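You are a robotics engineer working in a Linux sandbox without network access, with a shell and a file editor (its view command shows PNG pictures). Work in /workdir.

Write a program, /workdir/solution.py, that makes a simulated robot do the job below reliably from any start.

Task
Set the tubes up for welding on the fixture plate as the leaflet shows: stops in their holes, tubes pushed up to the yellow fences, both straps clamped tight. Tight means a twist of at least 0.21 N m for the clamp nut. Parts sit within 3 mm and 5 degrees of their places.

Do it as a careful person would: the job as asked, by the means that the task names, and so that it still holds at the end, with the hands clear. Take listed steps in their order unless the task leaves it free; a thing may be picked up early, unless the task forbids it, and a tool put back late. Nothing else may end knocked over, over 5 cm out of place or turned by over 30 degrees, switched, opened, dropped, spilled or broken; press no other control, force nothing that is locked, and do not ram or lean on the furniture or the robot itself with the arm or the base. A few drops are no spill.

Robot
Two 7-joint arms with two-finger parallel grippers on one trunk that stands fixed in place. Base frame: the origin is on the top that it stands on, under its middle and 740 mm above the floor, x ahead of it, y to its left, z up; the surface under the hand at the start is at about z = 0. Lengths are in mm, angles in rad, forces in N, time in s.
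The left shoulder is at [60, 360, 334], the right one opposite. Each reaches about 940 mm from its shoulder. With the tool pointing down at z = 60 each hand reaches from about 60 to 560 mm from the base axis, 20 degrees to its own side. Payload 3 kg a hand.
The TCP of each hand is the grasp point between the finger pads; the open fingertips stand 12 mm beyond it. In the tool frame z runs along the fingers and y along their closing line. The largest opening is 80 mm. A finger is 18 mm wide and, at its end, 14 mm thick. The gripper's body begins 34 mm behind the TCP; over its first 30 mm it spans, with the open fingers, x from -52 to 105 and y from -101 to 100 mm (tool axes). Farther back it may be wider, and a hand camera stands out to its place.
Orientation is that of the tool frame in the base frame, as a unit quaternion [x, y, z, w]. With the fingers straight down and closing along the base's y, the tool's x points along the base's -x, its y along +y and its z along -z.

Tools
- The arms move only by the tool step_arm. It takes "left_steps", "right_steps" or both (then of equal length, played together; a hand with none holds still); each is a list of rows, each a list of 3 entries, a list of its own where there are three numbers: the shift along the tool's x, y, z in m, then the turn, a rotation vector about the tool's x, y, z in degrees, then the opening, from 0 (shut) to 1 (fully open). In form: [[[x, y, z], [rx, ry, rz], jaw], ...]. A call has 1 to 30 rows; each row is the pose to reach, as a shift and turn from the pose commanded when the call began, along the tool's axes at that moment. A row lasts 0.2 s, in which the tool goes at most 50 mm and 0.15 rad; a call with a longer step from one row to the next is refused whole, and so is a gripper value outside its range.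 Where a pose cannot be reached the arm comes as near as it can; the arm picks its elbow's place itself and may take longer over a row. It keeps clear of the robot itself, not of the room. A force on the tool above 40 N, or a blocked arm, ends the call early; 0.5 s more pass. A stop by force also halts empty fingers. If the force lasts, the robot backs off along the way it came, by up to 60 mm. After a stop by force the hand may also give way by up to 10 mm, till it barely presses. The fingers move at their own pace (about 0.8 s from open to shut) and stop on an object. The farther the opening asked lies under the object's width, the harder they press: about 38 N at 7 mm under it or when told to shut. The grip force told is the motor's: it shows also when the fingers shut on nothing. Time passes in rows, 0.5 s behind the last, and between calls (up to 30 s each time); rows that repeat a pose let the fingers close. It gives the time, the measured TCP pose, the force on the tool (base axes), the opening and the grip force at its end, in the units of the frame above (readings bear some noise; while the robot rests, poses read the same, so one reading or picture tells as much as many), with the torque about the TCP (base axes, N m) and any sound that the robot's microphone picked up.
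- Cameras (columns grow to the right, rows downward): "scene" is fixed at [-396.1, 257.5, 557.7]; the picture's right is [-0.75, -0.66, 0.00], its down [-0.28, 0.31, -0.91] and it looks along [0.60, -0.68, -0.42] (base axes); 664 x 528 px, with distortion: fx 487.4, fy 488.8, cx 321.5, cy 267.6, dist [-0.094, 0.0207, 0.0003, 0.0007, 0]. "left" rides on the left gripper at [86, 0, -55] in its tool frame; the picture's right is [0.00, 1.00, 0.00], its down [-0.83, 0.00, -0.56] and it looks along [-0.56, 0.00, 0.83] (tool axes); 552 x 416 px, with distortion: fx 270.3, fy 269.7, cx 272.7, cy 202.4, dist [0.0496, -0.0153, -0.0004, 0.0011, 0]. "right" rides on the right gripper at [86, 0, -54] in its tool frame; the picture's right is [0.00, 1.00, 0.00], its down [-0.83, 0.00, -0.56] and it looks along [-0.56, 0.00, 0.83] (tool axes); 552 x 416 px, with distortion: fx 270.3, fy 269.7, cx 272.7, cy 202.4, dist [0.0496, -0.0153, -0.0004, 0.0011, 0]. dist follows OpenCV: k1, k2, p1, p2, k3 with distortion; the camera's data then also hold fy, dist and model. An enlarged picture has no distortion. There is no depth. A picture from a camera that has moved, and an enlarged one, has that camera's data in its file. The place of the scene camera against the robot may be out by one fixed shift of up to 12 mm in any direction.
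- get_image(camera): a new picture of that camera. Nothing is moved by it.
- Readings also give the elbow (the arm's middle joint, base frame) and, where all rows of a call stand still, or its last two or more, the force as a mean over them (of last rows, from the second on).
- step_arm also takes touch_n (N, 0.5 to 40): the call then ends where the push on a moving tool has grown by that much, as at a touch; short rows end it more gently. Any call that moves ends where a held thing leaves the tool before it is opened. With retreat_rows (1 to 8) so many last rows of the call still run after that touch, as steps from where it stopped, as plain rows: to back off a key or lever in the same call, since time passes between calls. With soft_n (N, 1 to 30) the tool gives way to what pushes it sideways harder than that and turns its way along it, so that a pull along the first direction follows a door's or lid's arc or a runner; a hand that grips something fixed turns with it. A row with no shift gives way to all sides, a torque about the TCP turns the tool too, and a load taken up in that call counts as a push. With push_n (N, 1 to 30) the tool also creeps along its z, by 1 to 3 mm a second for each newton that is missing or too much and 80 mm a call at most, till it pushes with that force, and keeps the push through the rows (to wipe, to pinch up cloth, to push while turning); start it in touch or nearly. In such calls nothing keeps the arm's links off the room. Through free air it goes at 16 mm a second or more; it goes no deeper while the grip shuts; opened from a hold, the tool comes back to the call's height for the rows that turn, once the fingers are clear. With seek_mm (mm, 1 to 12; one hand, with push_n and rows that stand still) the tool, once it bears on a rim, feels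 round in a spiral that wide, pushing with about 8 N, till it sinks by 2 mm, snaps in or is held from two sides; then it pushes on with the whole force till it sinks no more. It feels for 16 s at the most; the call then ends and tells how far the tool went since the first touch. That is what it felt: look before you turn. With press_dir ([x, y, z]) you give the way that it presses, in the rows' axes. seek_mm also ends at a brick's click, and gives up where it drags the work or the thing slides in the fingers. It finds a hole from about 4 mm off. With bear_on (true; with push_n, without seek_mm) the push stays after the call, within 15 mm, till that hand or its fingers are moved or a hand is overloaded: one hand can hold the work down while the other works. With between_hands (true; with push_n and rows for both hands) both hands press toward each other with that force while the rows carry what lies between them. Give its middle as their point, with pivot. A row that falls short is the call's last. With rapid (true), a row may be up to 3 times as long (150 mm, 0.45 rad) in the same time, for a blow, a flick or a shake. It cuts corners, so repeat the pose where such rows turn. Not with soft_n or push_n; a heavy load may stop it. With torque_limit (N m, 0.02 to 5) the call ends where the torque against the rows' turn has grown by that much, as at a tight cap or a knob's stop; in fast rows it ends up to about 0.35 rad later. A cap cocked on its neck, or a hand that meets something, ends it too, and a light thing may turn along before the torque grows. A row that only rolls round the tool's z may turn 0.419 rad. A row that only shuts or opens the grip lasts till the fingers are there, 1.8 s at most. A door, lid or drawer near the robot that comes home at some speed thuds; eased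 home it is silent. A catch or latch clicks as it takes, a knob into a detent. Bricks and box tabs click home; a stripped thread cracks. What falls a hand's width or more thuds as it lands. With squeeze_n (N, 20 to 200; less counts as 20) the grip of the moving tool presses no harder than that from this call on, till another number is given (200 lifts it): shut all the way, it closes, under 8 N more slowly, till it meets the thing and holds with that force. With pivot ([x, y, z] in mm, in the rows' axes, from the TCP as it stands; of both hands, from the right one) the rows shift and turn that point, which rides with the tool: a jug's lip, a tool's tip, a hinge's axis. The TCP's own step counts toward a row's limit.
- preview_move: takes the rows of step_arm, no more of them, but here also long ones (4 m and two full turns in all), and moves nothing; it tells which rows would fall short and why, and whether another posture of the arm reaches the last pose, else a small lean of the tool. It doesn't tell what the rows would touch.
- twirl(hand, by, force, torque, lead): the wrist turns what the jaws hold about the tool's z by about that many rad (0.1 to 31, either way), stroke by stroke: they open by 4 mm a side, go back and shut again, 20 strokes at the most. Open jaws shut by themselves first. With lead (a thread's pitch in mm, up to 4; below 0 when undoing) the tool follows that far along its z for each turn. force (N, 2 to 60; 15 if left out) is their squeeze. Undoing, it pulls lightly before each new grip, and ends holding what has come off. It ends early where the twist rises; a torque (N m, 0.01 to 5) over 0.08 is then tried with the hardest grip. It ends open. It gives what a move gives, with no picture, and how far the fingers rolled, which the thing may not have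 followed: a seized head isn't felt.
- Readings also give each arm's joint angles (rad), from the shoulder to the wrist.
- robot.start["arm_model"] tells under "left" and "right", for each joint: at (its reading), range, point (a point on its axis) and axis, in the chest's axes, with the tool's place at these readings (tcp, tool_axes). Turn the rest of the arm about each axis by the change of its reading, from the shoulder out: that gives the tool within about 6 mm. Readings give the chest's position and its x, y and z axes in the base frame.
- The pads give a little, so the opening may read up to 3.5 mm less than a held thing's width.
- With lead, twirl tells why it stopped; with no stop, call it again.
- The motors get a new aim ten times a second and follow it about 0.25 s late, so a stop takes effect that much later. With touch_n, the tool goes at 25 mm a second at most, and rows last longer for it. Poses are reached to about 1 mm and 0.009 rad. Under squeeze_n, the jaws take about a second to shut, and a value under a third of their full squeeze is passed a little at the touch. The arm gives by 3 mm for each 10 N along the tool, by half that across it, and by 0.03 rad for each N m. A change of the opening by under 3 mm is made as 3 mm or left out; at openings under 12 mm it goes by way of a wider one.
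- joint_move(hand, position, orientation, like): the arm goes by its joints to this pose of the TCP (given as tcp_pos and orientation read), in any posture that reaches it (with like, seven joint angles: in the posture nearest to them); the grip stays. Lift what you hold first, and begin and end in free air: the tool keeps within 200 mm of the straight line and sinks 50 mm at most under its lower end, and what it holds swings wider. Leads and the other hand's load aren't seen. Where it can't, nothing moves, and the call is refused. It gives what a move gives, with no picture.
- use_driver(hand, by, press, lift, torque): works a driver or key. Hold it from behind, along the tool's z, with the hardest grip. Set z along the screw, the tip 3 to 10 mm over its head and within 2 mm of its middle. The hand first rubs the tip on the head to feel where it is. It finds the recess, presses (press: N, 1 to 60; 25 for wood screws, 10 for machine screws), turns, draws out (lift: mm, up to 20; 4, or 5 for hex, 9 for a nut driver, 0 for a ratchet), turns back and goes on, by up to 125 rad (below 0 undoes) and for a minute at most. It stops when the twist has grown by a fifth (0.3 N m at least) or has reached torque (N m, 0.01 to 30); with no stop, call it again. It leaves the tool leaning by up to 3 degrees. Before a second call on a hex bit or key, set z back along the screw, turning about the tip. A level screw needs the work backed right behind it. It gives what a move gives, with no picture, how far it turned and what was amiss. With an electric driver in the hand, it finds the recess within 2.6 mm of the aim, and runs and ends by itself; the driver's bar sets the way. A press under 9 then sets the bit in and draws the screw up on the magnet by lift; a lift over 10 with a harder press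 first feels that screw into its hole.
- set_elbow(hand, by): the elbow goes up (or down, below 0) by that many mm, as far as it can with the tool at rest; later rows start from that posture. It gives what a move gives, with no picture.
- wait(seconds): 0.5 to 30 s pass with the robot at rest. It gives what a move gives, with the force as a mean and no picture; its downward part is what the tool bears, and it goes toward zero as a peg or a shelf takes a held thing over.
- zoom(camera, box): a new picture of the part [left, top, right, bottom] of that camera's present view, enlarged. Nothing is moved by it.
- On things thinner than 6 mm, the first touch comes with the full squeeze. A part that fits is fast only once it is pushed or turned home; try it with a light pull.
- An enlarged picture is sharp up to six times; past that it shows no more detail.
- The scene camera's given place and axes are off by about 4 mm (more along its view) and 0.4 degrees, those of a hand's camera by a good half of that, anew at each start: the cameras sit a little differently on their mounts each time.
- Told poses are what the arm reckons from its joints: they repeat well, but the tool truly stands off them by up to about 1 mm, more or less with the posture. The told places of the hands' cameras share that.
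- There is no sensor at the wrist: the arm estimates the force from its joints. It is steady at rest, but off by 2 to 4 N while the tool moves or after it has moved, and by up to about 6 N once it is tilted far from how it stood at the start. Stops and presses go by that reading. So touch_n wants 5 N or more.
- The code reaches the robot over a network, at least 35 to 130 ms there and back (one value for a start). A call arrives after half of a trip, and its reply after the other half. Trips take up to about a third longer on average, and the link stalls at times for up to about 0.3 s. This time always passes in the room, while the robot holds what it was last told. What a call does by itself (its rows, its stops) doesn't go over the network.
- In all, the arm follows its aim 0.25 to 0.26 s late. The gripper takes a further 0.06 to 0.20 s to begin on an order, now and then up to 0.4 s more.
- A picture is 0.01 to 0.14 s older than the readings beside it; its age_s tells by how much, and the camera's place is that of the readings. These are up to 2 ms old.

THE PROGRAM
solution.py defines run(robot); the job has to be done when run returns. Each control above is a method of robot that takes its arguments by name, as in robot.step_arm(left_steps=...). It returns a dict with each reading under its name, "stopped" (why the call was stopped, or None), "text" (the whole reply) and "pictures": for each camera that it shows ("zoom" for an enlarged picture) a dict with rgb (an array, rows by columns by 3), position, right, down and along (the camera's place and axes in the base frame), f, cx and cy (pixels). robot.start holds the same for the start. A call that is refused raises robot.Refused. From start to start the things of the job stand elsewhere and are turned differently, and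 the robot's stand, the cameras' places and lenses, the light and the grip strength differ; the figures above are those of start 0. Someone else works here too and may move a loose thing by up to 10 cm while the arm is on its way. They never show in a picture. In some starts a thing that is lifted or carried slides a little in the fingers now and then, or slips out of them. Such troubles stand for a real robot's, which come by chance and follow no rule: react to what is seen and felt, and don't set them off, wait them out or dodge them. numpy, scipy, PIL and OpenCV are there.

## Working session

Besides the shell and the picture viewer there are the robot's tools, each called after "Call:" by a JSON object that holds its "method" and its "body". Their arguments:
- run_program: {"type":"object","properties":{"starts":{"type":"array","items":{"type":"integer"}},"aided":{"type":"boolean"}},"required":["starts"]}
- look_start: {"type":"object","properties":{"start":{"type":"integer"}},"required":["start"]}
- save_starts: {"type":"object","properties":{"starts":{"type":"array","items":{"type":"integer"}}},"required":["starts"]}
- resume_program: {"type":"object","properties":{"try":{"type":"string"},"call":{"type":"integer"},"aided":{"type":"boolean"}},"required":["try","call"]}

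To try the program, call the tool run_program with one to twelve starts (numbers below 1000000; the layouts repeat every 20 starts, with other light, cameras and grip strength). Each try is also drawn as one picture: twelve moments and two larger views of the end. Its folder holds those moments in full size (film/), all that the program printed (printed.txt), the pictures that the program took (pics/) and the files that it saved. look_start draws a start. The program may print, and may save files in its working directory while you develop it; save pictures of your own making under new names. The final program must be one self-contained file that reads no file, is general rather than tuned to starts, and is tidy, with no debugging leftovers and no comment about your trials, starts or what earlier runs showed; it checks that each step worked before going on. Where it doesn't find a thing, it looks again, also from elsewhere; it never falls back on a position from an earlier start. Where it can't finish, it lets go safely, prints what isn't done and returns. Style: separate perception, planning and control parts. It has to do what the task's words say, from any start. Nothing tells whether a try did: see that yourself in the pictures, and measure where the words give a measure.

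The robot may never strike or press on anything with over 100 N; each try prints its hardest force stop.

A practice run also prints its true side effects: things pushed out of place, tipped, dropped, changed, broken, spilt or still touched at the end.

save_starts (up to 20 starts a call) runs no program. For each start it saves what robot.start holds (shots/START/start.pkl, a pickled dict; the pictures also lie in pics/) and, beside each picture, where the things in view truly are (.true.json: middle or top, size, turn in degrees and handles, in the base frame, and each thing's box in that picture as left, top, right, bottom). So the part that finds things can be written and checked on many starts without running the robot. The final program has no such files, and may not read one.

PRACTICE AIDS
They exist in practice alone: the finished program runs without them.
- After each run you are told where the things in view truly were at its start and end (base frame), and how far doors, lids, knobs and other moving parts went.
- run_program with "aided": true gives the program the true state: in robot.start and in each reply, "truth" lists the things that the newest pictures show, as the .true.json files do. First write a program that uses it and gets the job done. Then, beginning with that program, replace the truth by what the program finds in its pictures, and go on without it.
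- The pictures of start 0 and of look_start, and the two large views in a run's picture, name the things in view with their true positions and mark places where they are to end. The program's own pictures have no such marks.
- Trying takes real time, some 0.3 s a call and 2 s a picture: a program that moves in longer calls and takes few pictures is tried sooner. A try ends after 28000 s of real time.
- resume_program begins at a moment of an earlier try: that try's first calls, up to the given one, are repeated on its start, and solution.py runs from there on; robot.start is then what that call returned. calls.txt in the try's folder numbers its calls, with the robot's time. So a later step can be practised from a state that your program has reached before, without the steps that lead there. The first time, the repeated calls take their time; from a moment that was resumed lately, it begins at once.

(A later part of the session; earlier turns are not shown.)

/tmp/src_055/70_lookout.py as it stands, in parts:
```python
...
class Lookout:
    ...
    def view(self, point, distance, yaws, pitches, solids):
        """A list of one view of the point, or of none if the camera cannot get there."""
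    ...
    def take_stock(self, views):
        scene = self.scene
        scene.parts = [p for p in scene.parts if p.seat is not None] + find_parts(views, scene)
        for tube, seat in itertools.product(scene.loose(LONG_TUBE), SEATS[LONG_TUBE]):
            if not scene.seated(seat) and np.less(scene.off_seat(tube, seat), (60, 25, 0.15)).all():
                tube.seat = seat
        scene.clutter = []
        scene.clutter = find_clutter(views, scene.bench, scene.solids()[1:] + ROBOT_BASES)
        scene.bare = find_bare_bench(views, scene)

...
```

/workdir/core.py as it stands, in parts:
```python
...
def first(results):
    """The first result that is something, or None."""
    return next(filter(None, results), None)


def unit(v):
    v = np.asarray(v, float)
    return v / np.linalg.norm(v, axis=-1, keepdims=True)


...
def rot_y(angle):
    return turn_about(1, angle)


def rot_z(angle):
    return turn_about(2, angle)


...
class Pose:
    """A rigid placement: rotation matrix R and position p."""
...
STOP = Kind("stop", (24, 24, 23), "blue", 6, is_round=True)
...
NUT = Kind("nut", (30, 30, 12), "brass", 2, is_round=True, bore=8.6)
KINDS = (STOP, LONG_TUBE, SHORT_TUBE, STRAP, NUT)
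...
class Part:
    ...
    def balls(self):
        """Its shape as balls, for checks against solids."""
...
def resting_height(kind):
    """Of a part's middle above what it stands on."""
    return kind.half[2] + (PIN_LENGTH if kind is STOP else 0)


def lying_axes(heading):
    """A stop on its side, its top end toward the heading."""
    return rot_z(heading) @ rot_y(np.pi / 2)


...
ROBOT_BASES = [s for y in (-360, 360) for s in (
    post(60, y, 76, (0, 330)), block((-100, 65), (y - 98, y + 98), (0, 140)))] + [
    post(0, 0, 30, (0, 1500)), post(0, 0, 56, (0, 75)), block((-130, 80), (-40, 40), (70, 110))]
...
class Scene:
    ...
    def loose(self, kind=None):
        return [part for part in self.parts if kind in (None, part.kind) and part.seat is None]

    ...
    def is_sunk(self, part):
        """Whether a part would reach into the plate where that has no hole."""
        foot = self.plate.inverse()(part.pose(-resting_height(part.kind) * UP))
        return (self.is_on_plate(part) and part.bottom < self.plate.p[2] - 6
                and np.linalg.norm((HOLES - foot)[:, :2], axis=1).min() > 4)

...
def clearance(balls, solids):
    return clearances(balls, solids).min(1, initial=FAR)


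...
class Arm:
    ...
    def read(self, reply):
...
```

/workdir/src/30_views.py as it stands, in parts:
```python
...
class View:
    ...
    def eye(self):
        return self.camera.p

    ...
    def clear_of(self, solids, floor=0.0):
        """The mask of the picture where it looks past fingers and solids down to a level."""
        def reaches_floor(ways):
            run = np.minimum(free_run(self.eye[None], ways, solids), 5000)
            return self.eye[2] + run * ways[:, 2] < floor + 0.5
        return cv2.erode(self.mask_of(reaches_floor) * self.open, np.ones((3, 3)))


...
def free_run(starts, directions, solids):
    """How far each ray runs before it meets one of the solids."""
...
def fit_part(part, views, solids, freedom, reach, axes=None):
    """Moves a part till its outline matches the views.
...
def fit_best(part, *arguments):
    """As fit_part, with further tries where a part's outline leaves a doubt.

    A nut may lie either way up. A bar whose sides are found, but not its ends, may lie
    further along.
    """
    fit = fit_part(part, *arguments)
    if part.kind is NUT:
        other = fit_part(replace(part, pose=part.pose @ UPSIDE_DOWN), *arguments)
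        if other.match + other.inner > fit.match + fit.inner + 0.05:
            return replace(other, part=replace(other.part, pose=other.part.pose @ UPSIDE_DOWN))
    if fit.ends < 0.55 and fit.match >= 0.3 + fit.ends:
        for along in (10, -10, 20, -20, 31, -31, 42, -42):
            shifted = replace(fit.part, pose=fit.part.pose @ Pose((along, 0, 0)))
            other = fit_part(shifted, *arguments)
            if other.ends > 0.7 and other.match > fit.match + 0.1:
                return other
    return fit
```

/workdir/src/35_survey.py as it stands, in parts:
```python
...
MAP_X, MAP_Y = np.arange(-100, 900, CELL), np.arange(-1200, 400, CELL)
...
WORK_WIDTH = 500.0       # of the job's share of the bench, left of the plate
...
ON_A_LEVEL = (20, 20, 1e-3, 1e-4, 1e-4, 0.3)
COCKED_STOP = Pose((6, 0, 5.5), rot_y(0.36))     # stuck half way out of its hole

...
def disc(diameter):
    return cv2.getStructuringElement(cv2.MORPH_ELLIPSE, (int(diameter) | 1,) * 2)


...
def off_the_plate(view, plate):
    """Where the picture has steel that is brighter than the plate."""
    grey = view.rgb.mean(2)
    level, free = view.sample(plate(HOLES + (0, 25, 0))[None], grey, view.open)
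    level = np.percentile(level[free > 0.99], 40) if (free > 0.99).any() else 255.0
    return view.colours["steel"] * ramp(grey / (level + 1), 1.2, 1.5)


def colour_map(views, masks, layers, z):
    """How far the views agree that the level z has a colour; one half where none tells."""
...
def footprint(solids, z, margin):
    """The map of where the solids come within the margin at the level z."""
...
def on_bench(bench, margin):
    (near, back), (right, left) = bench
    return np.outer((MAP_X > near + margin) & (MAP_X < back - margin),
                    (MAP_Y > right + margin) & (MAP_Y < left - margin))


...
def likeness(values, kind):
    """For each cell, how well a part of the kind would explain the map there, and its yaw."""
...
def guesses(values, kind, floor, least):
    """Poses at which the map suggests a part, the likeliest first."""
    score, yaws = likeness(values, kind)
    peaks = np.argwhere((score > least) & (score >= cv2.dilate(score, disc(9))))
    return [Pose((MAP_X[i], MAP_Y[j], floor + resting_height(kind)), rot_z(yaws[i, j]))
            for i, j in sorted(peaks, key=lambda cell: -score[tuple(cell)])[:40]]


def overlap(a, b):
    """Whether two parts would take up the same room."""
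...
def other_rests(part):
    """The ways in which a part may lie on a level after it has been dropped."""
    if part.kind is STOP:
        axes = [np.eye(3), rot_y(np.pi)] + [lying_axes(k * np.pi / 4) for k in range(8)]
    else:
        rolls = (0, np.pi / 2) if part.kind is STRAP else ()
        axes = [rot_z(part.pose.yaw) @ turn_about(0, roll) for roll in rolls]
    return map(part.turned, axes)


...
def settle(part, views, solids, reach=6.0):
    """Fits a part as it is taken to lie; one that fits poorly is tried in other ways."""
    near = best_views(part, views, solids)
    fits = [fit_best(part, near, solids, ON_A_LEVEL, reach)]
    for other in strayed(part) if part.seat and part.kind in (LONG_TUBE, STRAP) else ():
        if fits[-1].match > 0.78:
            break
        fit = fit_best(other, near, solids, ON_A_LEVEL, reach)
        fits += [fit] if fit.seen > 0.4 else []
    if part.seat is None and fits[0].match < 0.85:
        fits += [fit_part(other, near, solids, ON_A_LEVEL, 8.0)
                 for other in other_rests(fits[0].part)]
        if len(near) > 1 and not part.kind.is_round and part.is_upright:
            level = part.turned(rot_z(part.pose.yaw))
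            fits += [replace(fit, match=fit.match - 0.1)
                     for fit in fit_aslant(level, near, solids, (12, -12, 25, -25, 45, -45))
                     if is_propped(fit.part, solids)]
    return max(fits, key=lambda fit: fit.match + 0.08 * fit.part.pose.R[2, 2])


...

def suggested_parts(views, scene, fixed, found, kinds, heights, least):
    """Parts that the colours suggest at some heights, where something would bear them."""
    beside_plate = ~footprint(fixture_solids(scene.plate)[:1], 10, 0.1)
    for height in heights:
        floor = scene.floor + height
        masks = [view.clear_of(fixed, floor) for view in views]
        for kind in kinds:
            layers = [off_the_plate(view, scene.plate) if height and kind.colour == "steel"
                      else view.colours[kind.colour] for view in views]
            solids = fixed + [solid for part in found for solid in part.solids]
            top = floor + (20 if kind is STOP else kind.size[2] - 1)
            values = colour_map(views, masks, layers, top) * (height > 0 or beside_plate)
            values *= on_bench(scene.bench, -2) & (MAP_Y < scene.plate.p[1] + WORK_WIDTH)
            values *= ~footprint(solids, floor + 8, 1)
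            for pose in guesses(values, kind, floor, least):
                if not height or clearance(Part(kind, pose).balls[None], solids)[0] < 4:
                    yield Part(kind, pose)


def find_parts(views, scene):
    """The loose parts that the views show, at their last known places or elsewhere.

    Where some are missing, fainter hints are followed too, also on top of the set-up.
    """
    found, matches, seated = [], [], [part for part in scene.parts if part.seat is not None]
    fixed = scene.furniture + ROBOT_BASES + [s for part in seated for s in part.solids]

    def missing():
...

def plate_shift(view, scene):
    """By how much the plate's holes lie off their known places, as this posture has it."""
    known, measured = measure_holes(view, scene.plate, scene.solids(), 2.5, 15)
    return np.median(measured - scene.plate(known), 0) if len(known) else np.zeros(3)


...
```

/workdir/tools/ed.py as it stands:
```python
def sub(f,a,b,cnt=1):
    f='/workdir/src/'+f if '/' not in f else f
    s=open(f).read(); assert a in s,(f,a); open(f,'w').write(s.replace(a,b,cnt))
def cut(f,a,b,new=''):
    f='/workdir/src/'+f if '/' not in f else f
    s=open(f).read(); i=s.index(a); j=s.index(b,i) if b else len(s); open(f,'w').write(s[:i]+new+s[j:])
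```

```bash
cd /workdir && sed -n 340,365p src/50_handling.py; cat tools/rs.py; cat tools/ck.py; cat tools/dv.py; cat exp/debug.py; cat exp/drop.py; cat build.sh
```

```text
    def stroking(self, part, target, options, opening, load=NO_LOAD):
        """The best of the options (tool pose at the start, cost) to move a part in a line."""
        motion = target.p - part.pose.p
        others = self.scene.solids(part)
        parts = [solid for other in self.scene.parts if other is not part for solid in other.solids]
        best = None
        for start, cost in sorted(options, key=lambda option: option[1]):
            if best and cost > best.cost - 0.3:
                break
            end = start.shifted(motion)
            if (hand_clearance([start, end], opening, others).min() < 2
                    or hand_clearance([start, end], opening, ROBOT_SOLIDS).min() < 0
                    or hand_clearance([start.shifted(2 * UP)], opening, part.solids)[0] < 1.5):
                continue
            for up, back in EXITS[:2]:
                before, after, away = start.shifted(up * UP), end.shifted(up * UP), Pose(-back * UP)
                way = [before @ away, before, start, end, after, after @ away]
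                path = between(way, 7)
                room = hand_clearance(path, opening, others).min()
                if len(load):
                    room = min(room, load_clearance(path, load, others + ROBOT_BASES).min(),
                               load_clearance(path, load, parts).min() - EASY_ROOM)
                if room < 2 or hand_clearance(path, opening, ROBOT_SOLIDS).min() < 0:
                    continue
                joints, free = postures_along(between(way, 30), others + ROBOT_SOLIDS)
# rs.py RUN FIRST LAST [-f] : repeats review + find_parts on saved views (-f forgets the loose parts)
import sys; sys.path.insert(0,'/workdir/tools')
from dv import *; from ck import ck; import core
def scene_at(run,n):
    sc=ck(run,1); v=getv(run,n); sc.parts=v.parts; sc.clutter=[]
    for p in sc.parts:
        if p.seat: p.seat=min(SEATS[p.kind],key=lambda s:np.linalg.norm(((sc.plate@s).p-p.pose.p)*(1,.3,1)))
    return sc
def show(p): return '%s%s r%.0f t%.0f y%.0f'%(p.kind.name[:5],p.pose.p.round().astype(int).tolist(),np.degrees(np.arcsin(p.pose.R[2,1])),np.degrees(np.arcsin(p.pose.R[2,0])),np.degrees(p.pose.yaw))
def redo(run,a,b,forget=False):
    sc=scene_at(run,a); V=[getv(run,k) for k in range(a,b+1)]; t=time.time()
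    if forget: sc.parts=[p for p in sc.parts if p.seat]
    L=Lookout(None,Planner(sc)); r=L.review_seats(V); sc.parts=[p for p in sc.parts if p.seat]+find_parts(V,sc)
    print(run,a,b,r,'%.0fs'%(time.time()-t),[sum(p.kind is k for p in sc.parts) for k in KINDS],'; '.join(show(p) for p in sc.loose() if '-a' in sys.argv or p.kind is not NUT)); return sc,V
if __name__=='__main__': redo(sys.argv[1],int(sys.argv[2]),int(sys.argv[3]),'-f' in sys.argv)
import sys,pickle,time,glob; sys.path.insert(0,'/workdir'); sys.path.insert(0,'/workdir/tools')
import core; from core import *
np.set_printoptions(precision=2,suppress=True,linewidth=170)
_SEATS=STOP_SEATS+[FAR_TUBE_SEAT,NEAR_TUBE_SEAT]+SHORT_TUBE_SEATS+STRAP_SEATS+NUT_SEATS
def ck(run,n):
    d=pickle.load(open(glob.glob(f'/workdir/runs/{run}*')[0]+f'/ck{n}.pkl','rb')); sc=Scene(); S=lambda l:[Solid(Pose(*p),h,r) for p,h,r in l]
    sc.plate=Pose(*d['plate']); sc.furniture=S(d['furniture']); sc.clutter=S(d['clutter']); sc.bench=d['bench']; sc.bare=d['bare']
    sc.parts=[Part(KINDS[k],Pose(*p),None if s is None else _SEATS[s],*dn) for k,p,s,*dn in d['parts']]
    return sc
def _pitch(t): return round(float(np.degrees(np.arccos(-t.R[2,2].clip(-1,1))*np.sign(t.R[2,0]))))
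def tl(t): return '(%.0f,%.0f,%.0f y%d p%d)'%(*t.p,np.degrees(np.arctan2(-t.R[0,1],t.R[1,1])),_pitch(t))
def targets(sc,seat): return [(sc.plate@seat.shifted(s),c) for s,c in drop_points(seat)]
import sys; sys.path.insert(0,'/workdir/tools')
from tp import *
KN={k.name:k for k in KINDS}
def getv(run,n):
    d=pickle.load(open(glob.glob(f'/workdir/runs/{run}*')[0]+'/v%03d.pkl'%n,'rb'))
    v=View(d,Pose(d['tool_p'],d['tool_R']),d['q'],d['opening'],d['wood'],Calibration(d['mount'],d.get('offsets',np.zeros(7)))); v.d=d
    v.parts=[Part(KN[k],Pose(p,R),s or None) for k,p,R,s in d['parts']]
    v.plate=d['plate'] and Pose(*d['plate'])
    v.held=d['held'] and Part(KN[d['held'][0]],v.tool@Pose(*d['held'][1:]))
    return v
def big(v,parts,k=2):
    im=cv2.resize(v.rgb[:,:,::-1].clip(0,255).astype(np.uint8),None,fx=k,fy=k,interpolation=cv2.INTER_CUBIC)
    m=cv2.resize(v.open,None,fx=k,fy=k); im[(m>0.2)&(m<0.8)]=(255,0,255)
    for p,c in parts:
        for u in (v.project(part_edges(p,v.eye).points)+0.5)*k-0.5: cv2.circle(im,(int(u[0]+.5),int(u[1]+.5)),1,c,-1)
    return im
if __name__=='__main__':
    ims=[]
    for n in sys.argv[2:]:
        v=getv(sys.argv[1],int(n)); ims.append(cv2.resize(big(v,[(p,(0,255,0)) for p in v.parts]+([(v.held,(0,255,255))] if v.held else []),k=1 if len(sys.argv)>4 else 2),(552,416) if len(sys.argv)>4 else (828,624),interpolation=cv2.INTER_AREA))
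    w=3 if len(ims)>4 else 2
    ims+=[ims[0]*0]*(-len(ims)%w)
    cv2.imwrite('/workdir/v/t.png',np.vstack([np.hstack(ims[i:i+w]) for i in range(0,len(ims),w)]))


# ---- development only: logging to log.txt and saving of views ----
import pickle, time, builtins, re
Arm.force=property(lambda a:np.array(a.reply.get(a.side+'_mean force',a.reply[a.side+'_contact_force']))); Arm.torque=property(lambda a:np.array(a.reply[a.side+'_torque']))
np.set_printoptions(precision=2,suppress=True,linewidth=200)
_log=open('log.txt','w'); _J=[None]; _n=[0]
def log(*a):
    j=_J[0]; builtins.print('%4.0f'%(j.hand.reply.get('clock',0) if j else 0),*a,file=_log,flush=True)
def print(*a):
    log('PRINT',*a)
    if a[0][:1].isupper(): builtins.print(a[0][:130])
def _wrap(cls,name,before=None,after=None):
    f=getattr(cls,name) if cls else globals()[name]
    def g(*a,**k):
        if before: before(*a,**k)
        t=time.time(); r=f(*a,**k)
        if after: after(r,time.time()-t,*a,**k)
        return r
    setattr(cls,name,g) if cls else globals().__setitem__(name,g)
def _why(a): return re.sub(r'stopped |\(right hand\)|; the commanded pose.*|the force on the tool ','',a.reply['stopped'] or '')[:170]+' '.join(re.findall(r'[^\n]*out of reach[^\n]*',a.reply['text']))[:150]
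def _pitch(t): return round(float(np.degrees(np.arccos(-t.R[2,2].clip(-1,1))*np.sign(t.R[2,0]))))
def _tool(t): return '(%.0f,%.0f,%.1f y%d p%d)'%(*t.p,np.degrees(np.arctan2(-t.R[0,1],t.R[1,1])),_pitch(t))
def _keep(v,dt,h,p):
    _n[0]+=1; v.n=_n[0]; d=dict(p); d.update(tool_p=h.pose.p,tool_R=h.pose.R,q=h.readings,opening=h.opening,mount=h.calibration.mount,offsets=h.calibration.offsets,wood=h.wood)
    j=_J[0]; d['parts']=[(x.kind.name,x.pose.p,x.pose.R,x.seat is not None) for x in j.scene.parts]; d['plate']=j.scene.plate and (j.scene.plate.p,j.scene.plate.R)
    d['held']=h.held and (h.held.kind.name,h.held.pose.p,h.held.pose.R)
    pickle.dump(d,open('v%03d.pkl'%_n[0],'wb'))
_wrap(Job,'run',lambda j:_J.__setitem__(0,j)); _wrap(Hand,'view_of',after=_keep)
_wrap(Lookout,'take_stock',after=lambda r,dt,l,v:log('stock v%d'%_n[0],'%.0fs'%dt,[len(l.scene.loose(k)) for k in KINDS],'plate',l.scene.plate.p,'clutter',[c.pose.p.round().tolist() for c in l.scene.clutter if c.pose.p[1]<l.scene.plate.p[1]+330]))
_SEATS=STOP_SEATS+[FAR_TUBE_SEAT,NEAR_TUBE_SEAT]+SHORT_TUBE_SEATS+STRAP_SEATS+NUT_SEATS
def _dump(j):
    sc=j.scene; P=lambda p:(p.p,p.R); S=lambda l:[(P(s.pose),s.half,s.rounding) for s in l]
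    return dict(plate=P(sc.plate),furniture=S(sc.furniture),clutter=S(sc.clutter),bench=sc.bench,bare=sc.bare,mount=j.hand.calibration.mount,offsets=j.hand.calibration.offsets,wood=j.hand.wood,clock=j.hand.reply.get('clock'),
        parts=[(KINDS.index(p.kind),P(p.pose),p.seat and [s is p.seat for s in _SEATS].index(True),p.done) for p in sc.parts])
def _load(j,d):
    sc=j.scene; S=lambda l:[Solid(Pose(*p),h,r) for p,h,r in l]
    sc.plate=Pose(*d['plate']); sc.furniture=S(d['furniture']); sc.clutter=S(d['clutter']); sc.bench=d['bench']; sc.bare=d['bare']; j.hand.calibration=Calibration(d['mount'],d.get('offsets',np.zeros(7))); j.hand.wood=d['wood']
    sc.parts=[Part(KINDS[k],Pose(*p),None if s is None else _SEATS[s],*dn) for k,p,s,*dn in d['parts']]
_ck=[0]
def _checkpoint(j,k,s):
    _ck[0]+=1; log('== put_in',k.name,s.p,'ck%d'%_ck[0]); pickle.dump(_dump(j),open('ck%d.pkl'%_ck[0],'wb'))
_wrap(Job,'put_in',_checkpoint); _wrap(Job,'tighten',lambda j,k,s:log('== tighten'))
if 'CHECKPOINT' in globals():
    import base64
    Lookout.first_survey=lambda l:_load(_J[0],pickle.loads(base64.b64decode(CHECKPOINT)))
    rest_left_arm=lambda robot:None
_wrap(Job,'pick',lambda j,t:log('pick',t.part,'cost %.1f %.1f %.1f'%(t.grip.cost,t.pick.cost,t.place.cost),_tool(t.pick.tool),'->',_tool(t.place.tool),'open',t.pick.opening,t.place.opening),lambda r,dt,j,t:log('  picked w',j.hand.opening,'F',j.hand.force))
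_wrap(None,'settle',after=lambda r,dt,p,v,s,*a:len(v)<3 and log('  settle v%d'%v[0].n,p.kind.name,'m %.2f s %.2f'%(r.match,r.seen),'d',r.part.pose.p-p.pose.p,'at',r.part.pose.p,'e %.2f'%r.ends))
_wrap(None,'fit_held',after=lambda r,dt,p,v:log('  held v%d'%v[0].n,'m %.2f s %.2f'%(r.match,r.seen),'d',(r.part.pose.p-p.pose.p)@v[0].tool.R,'deg',np.degrees(Rotation.from_matrix(r.part.pose.R@p.pose.R.T).as_rotvec()@v[0].tool.R),'e %.2f'%r.ends))
_wrap(None,'plate_shift',after=lambda r,dt,v,s:log('  shift',r[:2]))
_wrap(Hand,'close_in',after=lambda r,dt,h,w,*a,**k:log('  descend gap %.1f'%r,'off',(h.pose.p-w[-1].p)[:2],'cmd',h.commanded.p-w[-1].p,'deg %.2f'%np.degrees(np.linalg.norm(h.pose.twist_to(w[-1])[3:])),'F',h.force,_why(h)))
_wrap(Hand,'draw',after=lambda r,dt,h,a,b:log('  drawn',h.pose.p-b.p,'F',h.force,_why(h)))
_wrap(Hand,'feel_for_stud',after=lambda r,dt,h:log('  seek',h.pose.p,'F',h.force,_why(h)))
_wrap(Lookout,'inspect',after=lambda r,dt,l,p,*a:log('  inspect v%d'%_n[0],p.kind.name,l.scene.plate.inverse()(p.pose.p)-(p.seat.p if p.seat else 0),'deg %.2f'%np.degrees(wrap(p.pose.yaw-l.scene.plate.yaw,np.pi/2))))
_wrap(Job,"shove",lambda j,s,**b:log("shove",b,s.station.opening,s.part,s.target.p-s.part.pose.p,_tool(s.station.way[2]),'cost %.1f'%s.station.cost))
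_wrap(Job,'rake',lambda j,r:log('rake',r.part,r.stroke.target.p-r.part.pose.p,_tool(r.stroke.station.way[2]),'cost %.1f'%r.stroke.cost))
_wrap(Job,'drag',lambda j,s:log('drag',s.part,s.target.p-s.part.pose.p,_tool(s.station.way[2]),'cost %.1f'%s.station.cost))
_wrap(Arm,'play',after=lambda r,dt,a,p,**k:((not r and 'push_n' not in k and 'torque_limit' not in k) or k.get('touch_n',0)>10) and log('  play',r,a.pose.p,'want',p[-1].p,'F',a.force,_why(a)))
_wrap(Arm,'swing_to',after=lambda r,dt,a,q,*x:(not r or np.abs(a.joints-q).max()>0.2) and log('  swing',r,q,a.joints,a.reply['stopped']))
_wrap(Planner,'freeing',after=lambda r,dt,pl,p,*a:log('freeing',p,type(r).__name__,r and r.part,'%.0fs'%dt))
_wrap(Hand,'roll',after=lambda r,dt,h,c,a,*x,**k:(h.reply['stopped'] or abs(r-a)>0.1 or 0<a<2 or np.abs(h.pose.p-c)[:2].max()>1.5 or abs(h.pose.p-c)[2]>2) and log('  roll %.2f of %.2f'%(r,a),x[0],h.pose.p-c,k.get('torque_limit'),_why(h)[:60]))
_wrap(Hand,'feel_nut',after=lambda r,dt,h,w:log('  felt %.1f'%r,'squeeze',h.squeeze,h.joints))
_wrap(Job,'tighten',after=lambda r,dt,j,k,s:log('  tight',j.hand.pose.p,j.hand.joints))
_wrap(Lookout,'review_seats',after=lambda r,dt,l,v:log('  review v%d'%_n[0],r,' '.join('%s(%.1f,%.1f,%.1f)'%(p.kind.name[:2],*(l.scene.plate.inverse()(p.pose.p)-p.seat.p)[:2],np.degrees(l.scene.off_seat(p,p.seat)[2])) for p in l.scene.parts if p.seat and not p.kind.is_round)))
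_wrap(Hand,'creep',after=lambda r,dt,h,g,d,l:log('  creep left %.2f'%((g.p-h.pose.p)@d),'cmd %.2f'%((g.p-h.commanded.p)@d),'deg %.2f'%np.degrees(g.R[2]@g.twist_to(h.pose)[3:]),'F',h.force))
_wrap(Hand,'tuck_in',after=lambda r,dt,h,w,*a:log('  tucked',h.pose.p-w[-1].p,'F',h.force,'T',h.torque,_why(h)))
_wrap(Winder,'__init__',after=lambda r,dt,w,*a:log('  winder span %.2f'%w.span,w.posture,w.hand.pose.p-w.centre))
_D=[]
_wrap(Winder,'take_posture',lambda w:_D.append('%.2f/%.1f'%(np.abs(w.hand.joints-w.posture).max(),np.linalg.norm(w.hand.pose.p-w.centre))),lambda r,dt,w:_D.append(_D.pop()+'>%.1f'%np.linalg.norm(w.hand.pose.p-w.centre)))
_wrap(Winder,'prove',after=lambda *a:(log('  drift',*_D),_D.clear()))
class _Spy:
    """Records every joint_move: joints before and after, the time it took and the processor time before it."""
    def __init__(s,r): s.__dict__.update(r=r,last=r.start,cpu=time.process_time(),legs=[])
    def __getattr__(s,n):
        f=getattr(s.r,n)
        if n not in('joint_move','step_arm'): return f
        def g(**k):
            cpu=time.process_time()-s.cpu; held=_J[0].hand.held and _J[0].hand.held.kind.name
            try: r=f(**k)
            except s.r.Refused as e:
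                if n=='joint_move': s.legs.append((s.last['right_joint angles'],k['like'],None,held,None,cpu,str(e)))
                raise
            if n=='joint_move':
                s.legs.append((s.last['right_joint angles'],k['like'],r['right_joint angles'],held,r['clock']-s.last['clock'],cpu,r['text'][:200])); pickle.dump(s.legs,open('legs.pkl','wb'))
            s.last=r; s.cpu=time.process_time(); return r
        return g
def run(robot): Job(_Spy(robot)).run()

# ---- development only: opens the fingers in mid-carry a few times, and compares surveys with the truth ----
_rng=np.random.default_rng(); _due=set(); _at=[None]; _steps=[0]; _armed=[False]; _truth={}
def _choose(j):
    w=np.array([0.6]*6+[1.2]*2+[1]*3+[1.5]*2+[1.2]*2)
    _due.update(_rng.choice(15,4,replace=False,p=w/w.sum()).tolist()); log('DUE',_due)
_wrap(Job,'work',_choose)
def _arm(j,k,s):
    i=[x is s for x in _SEATS].index(True)
    if i in _due: _due.discard(i); _armed[0]=True
_wrap(Job,'put_in',_arm)
def _path(r,dt,pf):
    h=_J[0].hand
    if r and h.held and _armed[0]:
        q=[h.joints]+list(r); d=np.array([joint_distance(a,b) for a,b in zip(q,q[1:])])+1e-6
        _at[0]=r[_rng.choice(len(d),p=d/d.sum())]; _armed[0]=False
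_wrap(PathFinder,'find',after=_path)
def _leg(h,q):
    if _at[0] is not None and h.held and np.allclose(q,_at[0]):
        _at[0]=None; h.swing_to(h.joints+_rng.uniform(0.05,0.8)*(q-h.joints)); h.check_hold()
        d=Postures(q).tool().p-h.commanded.p; d*=min(1,60/np.linalg.norm(d)); log('DROP',h.held.kind.name,_tool(h.pose))
        builtins.print('DROP',h.held.kind.name,_tool(h.pose))
        h.jaw=(h.opening+5)/FULL_OPENING; h.move(h.commanded.shifted(d),step=20,rest=2); h.set_opening(0.0); h.check_hold()
_wrap(Hand,'take_leg',_leg)
_NAMES={'round stop':STOP,'long tube':LONG_TUBE,'short tube':SHORT_TUBE,'clamp strap':STRAP,'clamp nut':NUT}
def _look(h):
    r=h.robot.get_image(camera='right')
    T=r.get('truth') or []
    if isinstance(T,dict): T=T.get('things') or sum([v if isinstance(v,list) else v.get('things',[]) for v in T.values()],[])
    for t in T:
        if t['name'] in _NAMES: _truth[(t['name'],*np.round(t['centre'],-1))]=t
    return h.view_of(r['pictures']['right'])
Hand.look=_look
_wrap(Lookout,'sweep',lambda *a,**k:_truth.clear())
def _compare(r,dt,l,v):
    for t in _truth.values():
        k=_NAMES[t['name']]; P=[p for p in l.scene.parts if p.kind is k]
        mid=lambda p:p.pose((0,0,-5.75*(k is STOP)))
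        p=min(P,key=lambda p:np.linalg.norm(mid(p)-t['centre']),default=None)
        if p is None or np.linalg.norm(mid(p)-t['centre'])>5: log('MISS',t['name'],t['centre'],t['yaw'],t['tilt'],t['foot_top_z'],p and mid(p),p and p.pose.R[2])
    for p in l.scene.loose():
        if p.pose.R[2,2]<0.995 or p.bottom>5: log('ODD',p,p.pose.p,p.pose.R[2])
_wrap(Lookout,'take_stock',after=_compare)
#!/bin/bash
# usage: build.sh [extra files appended]
cd /workdir; cat src/*.py "$@" > solution.py; cat src/*.py > core.py; python3 -m py_compile solution.py
```

```bash
cd /workdir && cat > /tmp/e1.py <<'EOF'
exec(open('tools/ed.py').read())
f='src/35_survey.py'
sub(f,'''COCKED_STOP =''','''LEVELS = (0, 20, 45, 40, 57, 25, 12)     # bench, plate, and the tops of what is on them
SURE_MATCH = 0.88
COCKED_STOP =''')
sub(f,'''    """Poses at which the map suggests a part, the likeliest first."""
    score, yaws = likeness(values, kind)
    peaks = np.argwhere((score > least) & (score >= cv2.dilate(score, disc(9))))
    return [Pose((MAP_X[i], MAP_Y[j], floor + resting_height(kind)), rot_z(yaws[i, j]))
            for i, j in sorted(peaks, key=lambda cell: -score[tuple(cell)])[:40]]
''','''    """The parts that a map suggests, each with its score."""
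    score, yaws = likeness(values, kind)
    z = floor + resting_height(kind)
    return [(score[i, j], Part(kind, Pose((MAP_X[i], MAP_Y[j], z), rot_z(yaws[i, j]))))
            for i, j in np.argwhere((score > least) & (score >= cv2.dilate(score, disc(9))))]
''')
cut(f,'def suggested_parts(','def plate_shift(','''def suggested_parts(views, scene, solids, kind, levels, least):
    """Parts that the colours suggest where something would bear them, the likeliest first."""
    hints = []
    for level in levels:
        floor = scene.floor + level
        masks = [view.clear_of(scene.furniture + ROBOT_BASES, floor) for view in views]
        layers = [off_the_plate(view, scene.plate) if level and kind.colour == "steel"
                  else view.colours[kind.colour] for view in views]
        values = colour_map(views, masks, layers, floor + (20 if kind is STOP else kind.size[2] - 1))
        values *= on_bench(scene.bench, -2) & (MAP_Y < scene.plate.p[1] + WORK_WIDTH)
        values *= ~footprint(solids, floor + 8, 1)
        hints += [(score, part) for score, part in guesses(values, kind, floor, least)
                  if not level or clearance(part.balls[None], solids)[0] < 4]
    return [part for _, part in sorted(hints, key=lambda hint: -hint[0])[:40]]


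def is_double(part, others, views):
    """Whether another part of the same colour lies on the steepest lines of sight to it."""
    ways = unit(np.array([part.pose.p - view.eye for view in views]))
    ways = ways[np.argsort(ways[:, 2])[:3]]
    solids = [s for other in others if other.kind.colour == part.kind.colour for s in other.solids]
    return np.isfinite(free_run(part.pose.p - 100 * ways, ways, solids)).all()


def compatible(fits, seated, views):
    """The parts of the best fits that do not contradict each other."""
    parts = list(seated)
    for fit in sorted(fits, key=lambda fit: -fit.match):
        kind = fit.part.kind
        if (sum(part.kind is kind for part in parts) < kind.count
                and not any(overlap(fit.part, part) for part in parts)
                and (fit.match > SURE_MATCH or not is_double(fit.part, parts, views))):
            parts.append(fit.part)
    return parts


def find_parts(views, scene):
    """The seated parts, and the loose ones that the views show where they were or elsewhere.

    Where some are missing or doubtful, fainter hints are followed too, also on top of things.
    """
    fits, fixed = [], scene.furniture + ROBOT_BASES
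    seated = sure = [part for part in scene.parts if part.seat is not None]

    def solids():
        return fixed + [solid for part in sure for solid in part.solids]

    def lacks(kind):
        return sum(part.kind is kind for part in sure) < kind.count

    hinted = (part for levels, least in ((LEVELS[:2], 0.6), (LEVELS, 0.38))
              for kind in filter(lacks, KINDS)
              for part in suggested_parts(views, scene, solids(), kind, levels, least))
    for part in itertools.chain(scene.loose(), hinted):
        kind, is_known = part.kind, part in scene.parts
        if lacks(kind) and not any(overlap(part, other) for other in sure if other.kind is kind):
            fit = settle(part, views, solids())
            if (fit.match > (0.45 if is_known and kind.is_round else 0.65)
                    and fit.seen > (0.15 if is_known else 0.4)
                    and not (kind is STOP and scene.is_sunk(fit.part))):
                fits.append(fit)
                sure = compatible([f for f in fits if f.match > SURE_MATCH], seated, views)
    return compatible(fits, seated, views)


''')
sub('src/70_lookout.py','''[p for p in scene.parts if p.seat is not None] + find_parts(views, scene)''','''find_parts(views, scene)''')
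sub('tools/rs.py','''[p for p in sc.parts if p.seat]+find_parts(V,sc)''','''find_parts(V,sc)''')
sub(f,'''    if part.kind is STOP:
        axes = [np.eye(3), rot_y(np.pi)] + [lying_axes(k * np.pi / 4) for k in range(8)]
    else:''','''    if part.kind is STOP:
        axes = [np.eye(3), rot_y(np.pi)] + [lying_axes(k * np.pi / 4) for k in range(8)]
    elif part.kind is NUT:
        axes = [np.eye(3)] + [lying_axes(k * np.pi / 6) for k in range(6)]
    else:''')
sub(f,'''        fits += [fit_part(other, near, solids, ON_A_LEVEL, 8.0)''','''        fits += [fit_best(other, near, solids, ON_A_LEVEL, 8.0)''')
sub('src/30_views.py','''fit.match + fit.inner + 0.05:''','''fit.match + fit.inner:''')
EOF
python3 /tmp/e1.py && ./build.sh exp/debug.py && grep -n "find_parts" -r tools exp src | head -20; ls runs | grep -E "^05[345]"
```

```text
tools/tp.py:28:    sc.parts=find_parts(V,sc); t2=time.time()
tools/rs.py:1:# rs.py RUN FIRST LAST [-f] : repeats review + find_parts on saved views (-f forgets the loose parts)
tools/rs.py:13:    L=Lookout(None,Planner(sc)); r=L.review_seats(V); sc.parts=find_parts(V,sc)
src/70_lookout.py:87:        scene.parts = find_parts(views, scene)
src/35_survey.py:436:def find_parts(views, scene):
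053_start240
053_start241
053_start242
053_start245
053_start247
053_start249
053_start251
053_start253
053_start257
053_start263
053_start278
053_start279
054_start279
055_start0
055_start1
055_start10
055_start11
055_start18
055_start2
055_start4
055_start5
055_start6
055_start7
055_start8
055_start9
```

```bash
cd /workdir && export OMP_NUM_THREADS=1; for s in 8 9 2 10 7 18 4; do echo "== $s"; grep -E "stock|MISS|DROP" runs/055_start$s/log.txt | cut -c1-150 | head -14; done
```

```text
== 8
  45 stock v12 75s [6, 2, 3, 2, 2] plate [ 364.78 -365.1    20.27] clutter []
  92 stock v19 33s [6, 2, 3, 2, 2] plate [ 364.78 -365.1    20.27] clutter []
 150 stock v26 14s [6, 2, 3, 2, 2] plate [ 364.78 -365.1    20.27] clutter []
 221 DROP stop (395,-774,93.1 y17 p32)
 254 stock v35 40s [5, 2, 3, 2, 1] plate [ 364.78 -365.1    20.27] clutter [[-34.0, -655.0, 62.0]]
 254 MISS clamp nut [310.0, -255.0, 6.0] -17.0 0 [0.0, 12.0] [ 449.71 -562.86    6.27] [ 0. -0.  1.]
 294 stock v41 25s [5, 2, 3, 2, 2] plate [ 364.78 -365.1    20.27] clutter [[-34.0, -655.0, 62.0]]
 403 DROP stop (387,-540,132.3 y-139 p-38)
 429 stock v52 69s [3, 2, 3, 2, 2] plate [ 364.78 -365.1    20.27] clutter []
 429 MISS round stop [416.0, -557.0, 52.0] -115.0 91 [35.0, 69.0] [ 422.   -560.82   37.52] [-0.  0.  1.]
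 501 stock v60 29s [3, 2, 3, 2, 2] plate [ 364.78 -365.1    20.27] clutter []
 501 MISS round stop [416.0, -557.0, 52.0] -115.0 91 [35.0, 69.0] [ 314.8  -415.13   26.02] [0. 0. 1.]
 630 stock v71 55s [2, 2, 3, 2, 1] plate [ 364.78 -365.1    20.27] clutter [[-33.0, -653.0, 62.0]]
 630 MISS round stop [416.0, -557.0, 52.0] -115.0 91 [35.0, 69.0] [ 314.82 -465.13   26.02] [0. 0. 1.]
== 9
  45 stock v12 82s [6, 2, 3, 2, 2] plate [ 364.46 -364.93   19.84] clutter []
 151 DROP stop (509,-704,104.5 y103 p-19)
 186 stock v23 26s [4, 2, 3, 2, 2] plate [ 364.46 -364.93   19.84] clutter []
 550 DROP short tube (507,-263,187.9 y-168 p47)
 579 stock v52 58s [0, 0, 3, 2, 2] plate [ 364.46 -364.93   19.84] clutter []
 829 DROP strap (594,-750,144.8 y-135 p-3)
 861 stock v76 54s [0, 0, 0, 2, 2] plate [ 364.46 -364.93   19.84] clutter [[-34.0, -655.0, 62.0]]
1365 DROP nut (374,-519,174.6 y-31 p-7)
1390 stock v93 28s [0, 0, 0, 0, 0] plate [ 364.46 -364.93   19.84] clutter []
1390 MISS clamp nut [369.0, -514.0, 63.0] -77.0 0 [57.0, 69.0] [ 314.46 -364.94   62.84] [0. 0. 1.]
1426 stock v99 28s [0, 0, 0, 0, 0] plate [ 364.46 -364.93   19.84] clutter []
1426 MISS clamp nut [369.0, -514.0, 63.0] -77.0 0 [57.0, 69.0] [ 314.46 -364.94   62.84] [0. 0. 1.]
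1470 stock v105 21s [0, 0, 0, 0, 0] plate [ 364.46 -364.93   19.84] clutter []
1470 MISS clamp nut [369.0, -514.0, 63.0] -77.0 0 [57.0, 69.0] [ 314.46 -364.94   62.84] [0. 0. 1.]
== 2
  48 stock v12 76s [6, 2, 3, 2, 2] plate [ 364.83 -265.78   20.27] clutter []
 123 DROP stop (388,-684,101.6 y56 p19)
 147 stock v21 13s [5, 2, 3, 2, 2] plate [ 364.83 -265.78   20.27] clutter []
 368 DROP long tube (394,-146,102.4 y29 p12)
 392 stock v40 17s [0, 2, 3, 2, 2] plate [ 364.83 -265.78   20.27] clutter []
 654 DROP short tube (524,-470,127.6 y-156 p27)
 688 stock v61 25s [0, 0, 2, 2, 1] plate [ 364.83 -265.78   20.27] clutter [[460.0, -505.0, 15.0], [-30.0, -668.0, 60.0]]
 688 MISS clamp nut [462.0, -506.0, 15.0] -107.0 90 [-4.0, 34.0] [ 468.21 -586.71    6.27] [ 0. -0.  1.]
 726 stock v67 78s [0, 0, 2, 2, 1] plate [ 364.83 -265.78   20.27] clutter [[460.0, -505.0, 13.0], [-30.0, -668.0, 60.0]]
 726 MISS clamp nut [462.0, -506.0, 15.0] -107.0 90 [-4.0, 34.0] [ 468.28 -586.7     6.27] [ 0. -0.  1.]
1079 DROP nut (489,-561,78.4 y156 p5)
1106 stock v98 36s [0, 0, 0, 0, 1] plate [ 364.83 -265.78   20.27] clutter []
1106 MISS clamp nut [462.0, -506.0, 15.0] -107.0 90 [-4.0, 34.0] [ 523.26 -535.79    6.27] [0. 0. 1.]
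1144 stock v104 36s [0, 0, 0, 0, 2] plate [ 364.83 -265.78   20.27] clutter []
== 10
  46 stock v12 57s [6, 2, 3, 2, 2] plate [ 364.59 -265.54   20.27] clutter []
 139 stock v21 19s [5, 2, 3, 2, 2] plate [ 364.59 -265.54   20.27] clutter []
 183 stock v28 15s [5, 2, 3, 2, 2] plate [ 364.59 -265.54   20.27] clutter []
 183 MISS round stop [395.0, -758.0, 12.0] 45.0 90 [-5.0, 28.0] [ 388.35 -749.67   17.52] [-0. -0.  1.]
 323 DROP stop (147,-521,72.0 y92 p-13)
 350 stock v42 16s [2, 2, 3, 2, 2] plate [ 364.59 -265.54   20.27] clutter []
 505 DROP long tube (358,-195,177.9 y88 p8)
 527 stock v57 36s [0, 2, 3, 2, 2] plate [ 364.59 -265.54   20.27] clutter []
 527 MISS long tube [351.0, -188.0, 48.0] 103.0 15 [0.0, 96.0] [424.8    6.97  32.77] [-0. -0.  1.]
 569 stock v64 15s [0, 2, 3, 2, 2] plate [ 364.59 -265.54   20.27] clutter [[331.0, -87.0, 21.0]]
 569 MISS long tube [351.0, -188.0, 48.0] 103.0 15 [0.0, 96.0] [428.79   3.76  12.77] [-0.  0.  1.]
 621 stock v71 44s [0, 2, 3, 2, 2] plate [ 364.59 -265.54   20.27] clutter [[329.0, -96.0, 24.0], [-33.0, -668.0, 62.0]]
 621 MISS long tube [351.0, -188.0, 48.0] 103.0 15 [0.0, 96.0] [423.27   4.91  32.77] [-0. -0.  1.]
 664 stock v78 37s [0, 2, 3, 2, 2] plate [ 364.59 -265.54   20.27] clutter []
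== 7
  44 stock v12 45s [6, 2, 3, 2, 2] plate [ 364.87 -364.63   20.01] clutter []
 138 stock v21 30s [5, 2, 3, 2, 2] plate [ 364.87 -364.63   20.01] clutter []
 252 stock v32 18s [3, 2, 3, 2, 2] plate [ 364.87 -364.63   20.01] clutter []
 252 MISS round stop [312.0, -632.0, 37.0] 133.0 180 [20.0, 55.0] [ 215.11 -564.81   25.76] [0. 0. 1.]
 307 stock v39 25s [3, 2, 3, 2, 2] plate [ 364.87 -364.63   20.01] clutter [[-30.0, -657.0, 62.0]]
 430 stock v49 14s [3, 2, 3, 2, 2] plate [ 364.87 -364.63   20.01] clutter []
 606 stock v64 37s [1, 2, 3, 2, 2] plate [ 364.87 -364.63   20.01] clutter []
 654 stock v70 17s [1, 2, 3, 2, 2] plate [ 364.87 -364.63   20.01] clutter [[-29.0, -658.0, 62.0]]
 692 stock v76 40s [1, 2, 3, 2, 2] plate [ 364.87 -364.63   20.01] clutter []
 733 stock v82 32s [1, 2, 3, 2, 2] plate [ 364.87 -364.63   20.01] clutter []
 774 stock v88 13s [1, 2, 3, 2, 2] plate [ 364.87 -364.63   20.01] clutter []
 822 stock v94 51s [1, 2, 3, 2, 2] plate [ 364.87 -364.63   20.01] clutter [[-30.0, -655.0, 62.0]]
 862 stock v100 21s [1, 2, 3, 2, 2] plate [ 364.87 -364.63   20.01] clutter []
 901 stock v106 43s [1, 2, 3, 2, 2] plate [ 364.87 -364.63   20.01] clutter []
== 18
  53 stock v12 83s [6, 2, 3, 2, 2] plate [ 315.42 -265.06   20.  ] clutter []
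 169 DROP stop (316,-551,118.1 y12 p12)
 200 stock v23 23s [4, 2, 3, 2, 2] plate [ 315.42 -265.06   20.  ] clutter []
 443 DROP long tube (432,-227,169.3 y47 p-25)
 467 stock v40 76s [0, 1, 3, 2, 1] plate [ 315.42 -265.06   20.  ] clutter [[406.0, -302.0, 19.0], [420.0, -243.0, 27.0], [433.0, -177.0, 21.0], [457.
 467 MISS long tube [429.0, -212.0, 23.0] 75.0 90 [0.0, 45.0] [374.36   4.87  12.5 ] [ 0. -0.  1.]
 467 MISS clamp nut [434.0, -173.0, 7.0] 95.0 4 [-1.0, 14.0] [ 438.44 -438.89    6.  ] [-0.  0.  1.]
 535 stock v46 69s [0, 2, 3, 2, 2] plate [ 315.42 -265.06   20.  ] clutter [[-76.0, -629.0, 62.0]]
 535 MISS long tube [429.0, -212.0, 23.0] 75.0 90 [0.0, 45.0] [ 430.36 -212.97   32.5 ] [-0. -0.  1.]
 535 MISS clamp nut [434.0, -173.0, 7.0] 95.0 4 [-1.0, 14.0] [ 440.96 -435.1    26.  ] [ 0. -0.  1.]
 727 stock v61 15s [0, 1, 3, 2, 2] plate [ 315.42 -265.06   20.  ] clutter []
1009 DROP short tube (328,-43,154.6 y-72 p23)
1043 stock v80 40s [0, 0, 3, 2, 2] plate [ 315.42 -265.06   20.  ] clutter []
1209 stock v92 13s [0, 0, 1, 2, 2] plate [ 315.42 -265.06   20.  ] clutter []
== 4
  47 stock v12 74s [6, 2, 3, 2, 2] plate [ 364.85 -465.1    20.17] clutter []
 181 stock v22 22s [6, 2, 3, 2, 2] plate [ 364.85 -465.1    20.17] clutter []
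 248 stock v30 60s [5, 2, 3, 2, 2] plate [ 364.85 -465.1    20.17] clutter []
 248 MISS round stop [215.0, -465.0, 26.0] 64.0 0 [9.0, 43.0] [  99.31 -530.1    17.42] [-0.  0.  1.]
 302 stock v36 22s [5, 2, 3, 2, 2] plate [ 364.85 -465.1    20.17] clutter [[-33.0, -717.0, 62.0]]
 393 DROP stop (329,-708,128.1 y5 p-29)
 422 stock v47 51s [3, 2, 3, 2, 2] plate [ 364.85 -465.1    20.17] clutter [[-33.0, -718.0, 62.0]]
 489 DROP stop (535,-882,181.2 y-83 p-26)
 517 stock v56 57s [2, 2, 3, 2, 2] plate [ 364.85 -465.1    20.17] clutter []
 761 DROP long tube (408,-623,159.8 y-63 p-26)
 798 stock v76 67s [0, 1, 3, 2, 1] plate [ 364.85 -465.1    20.17] clutter []
 798 MISS clamp nut [496.0, -581.0, 7.0] 43.0 5 [-1.0, 14.0] [ 448.29 -324.04    6.17] [0. 0. 1.]
 842 stock v82 55s [0, 1, 3, 2, 1] plate [ 364.85 -465.1    20.17] clutter []
 842 MISS clamp nut [496.0, -581.0, 7.0] 43.0 5 [-1.0, 14.0] [ 448.28 -324.04    6.17] [0. 0. 1.]
```

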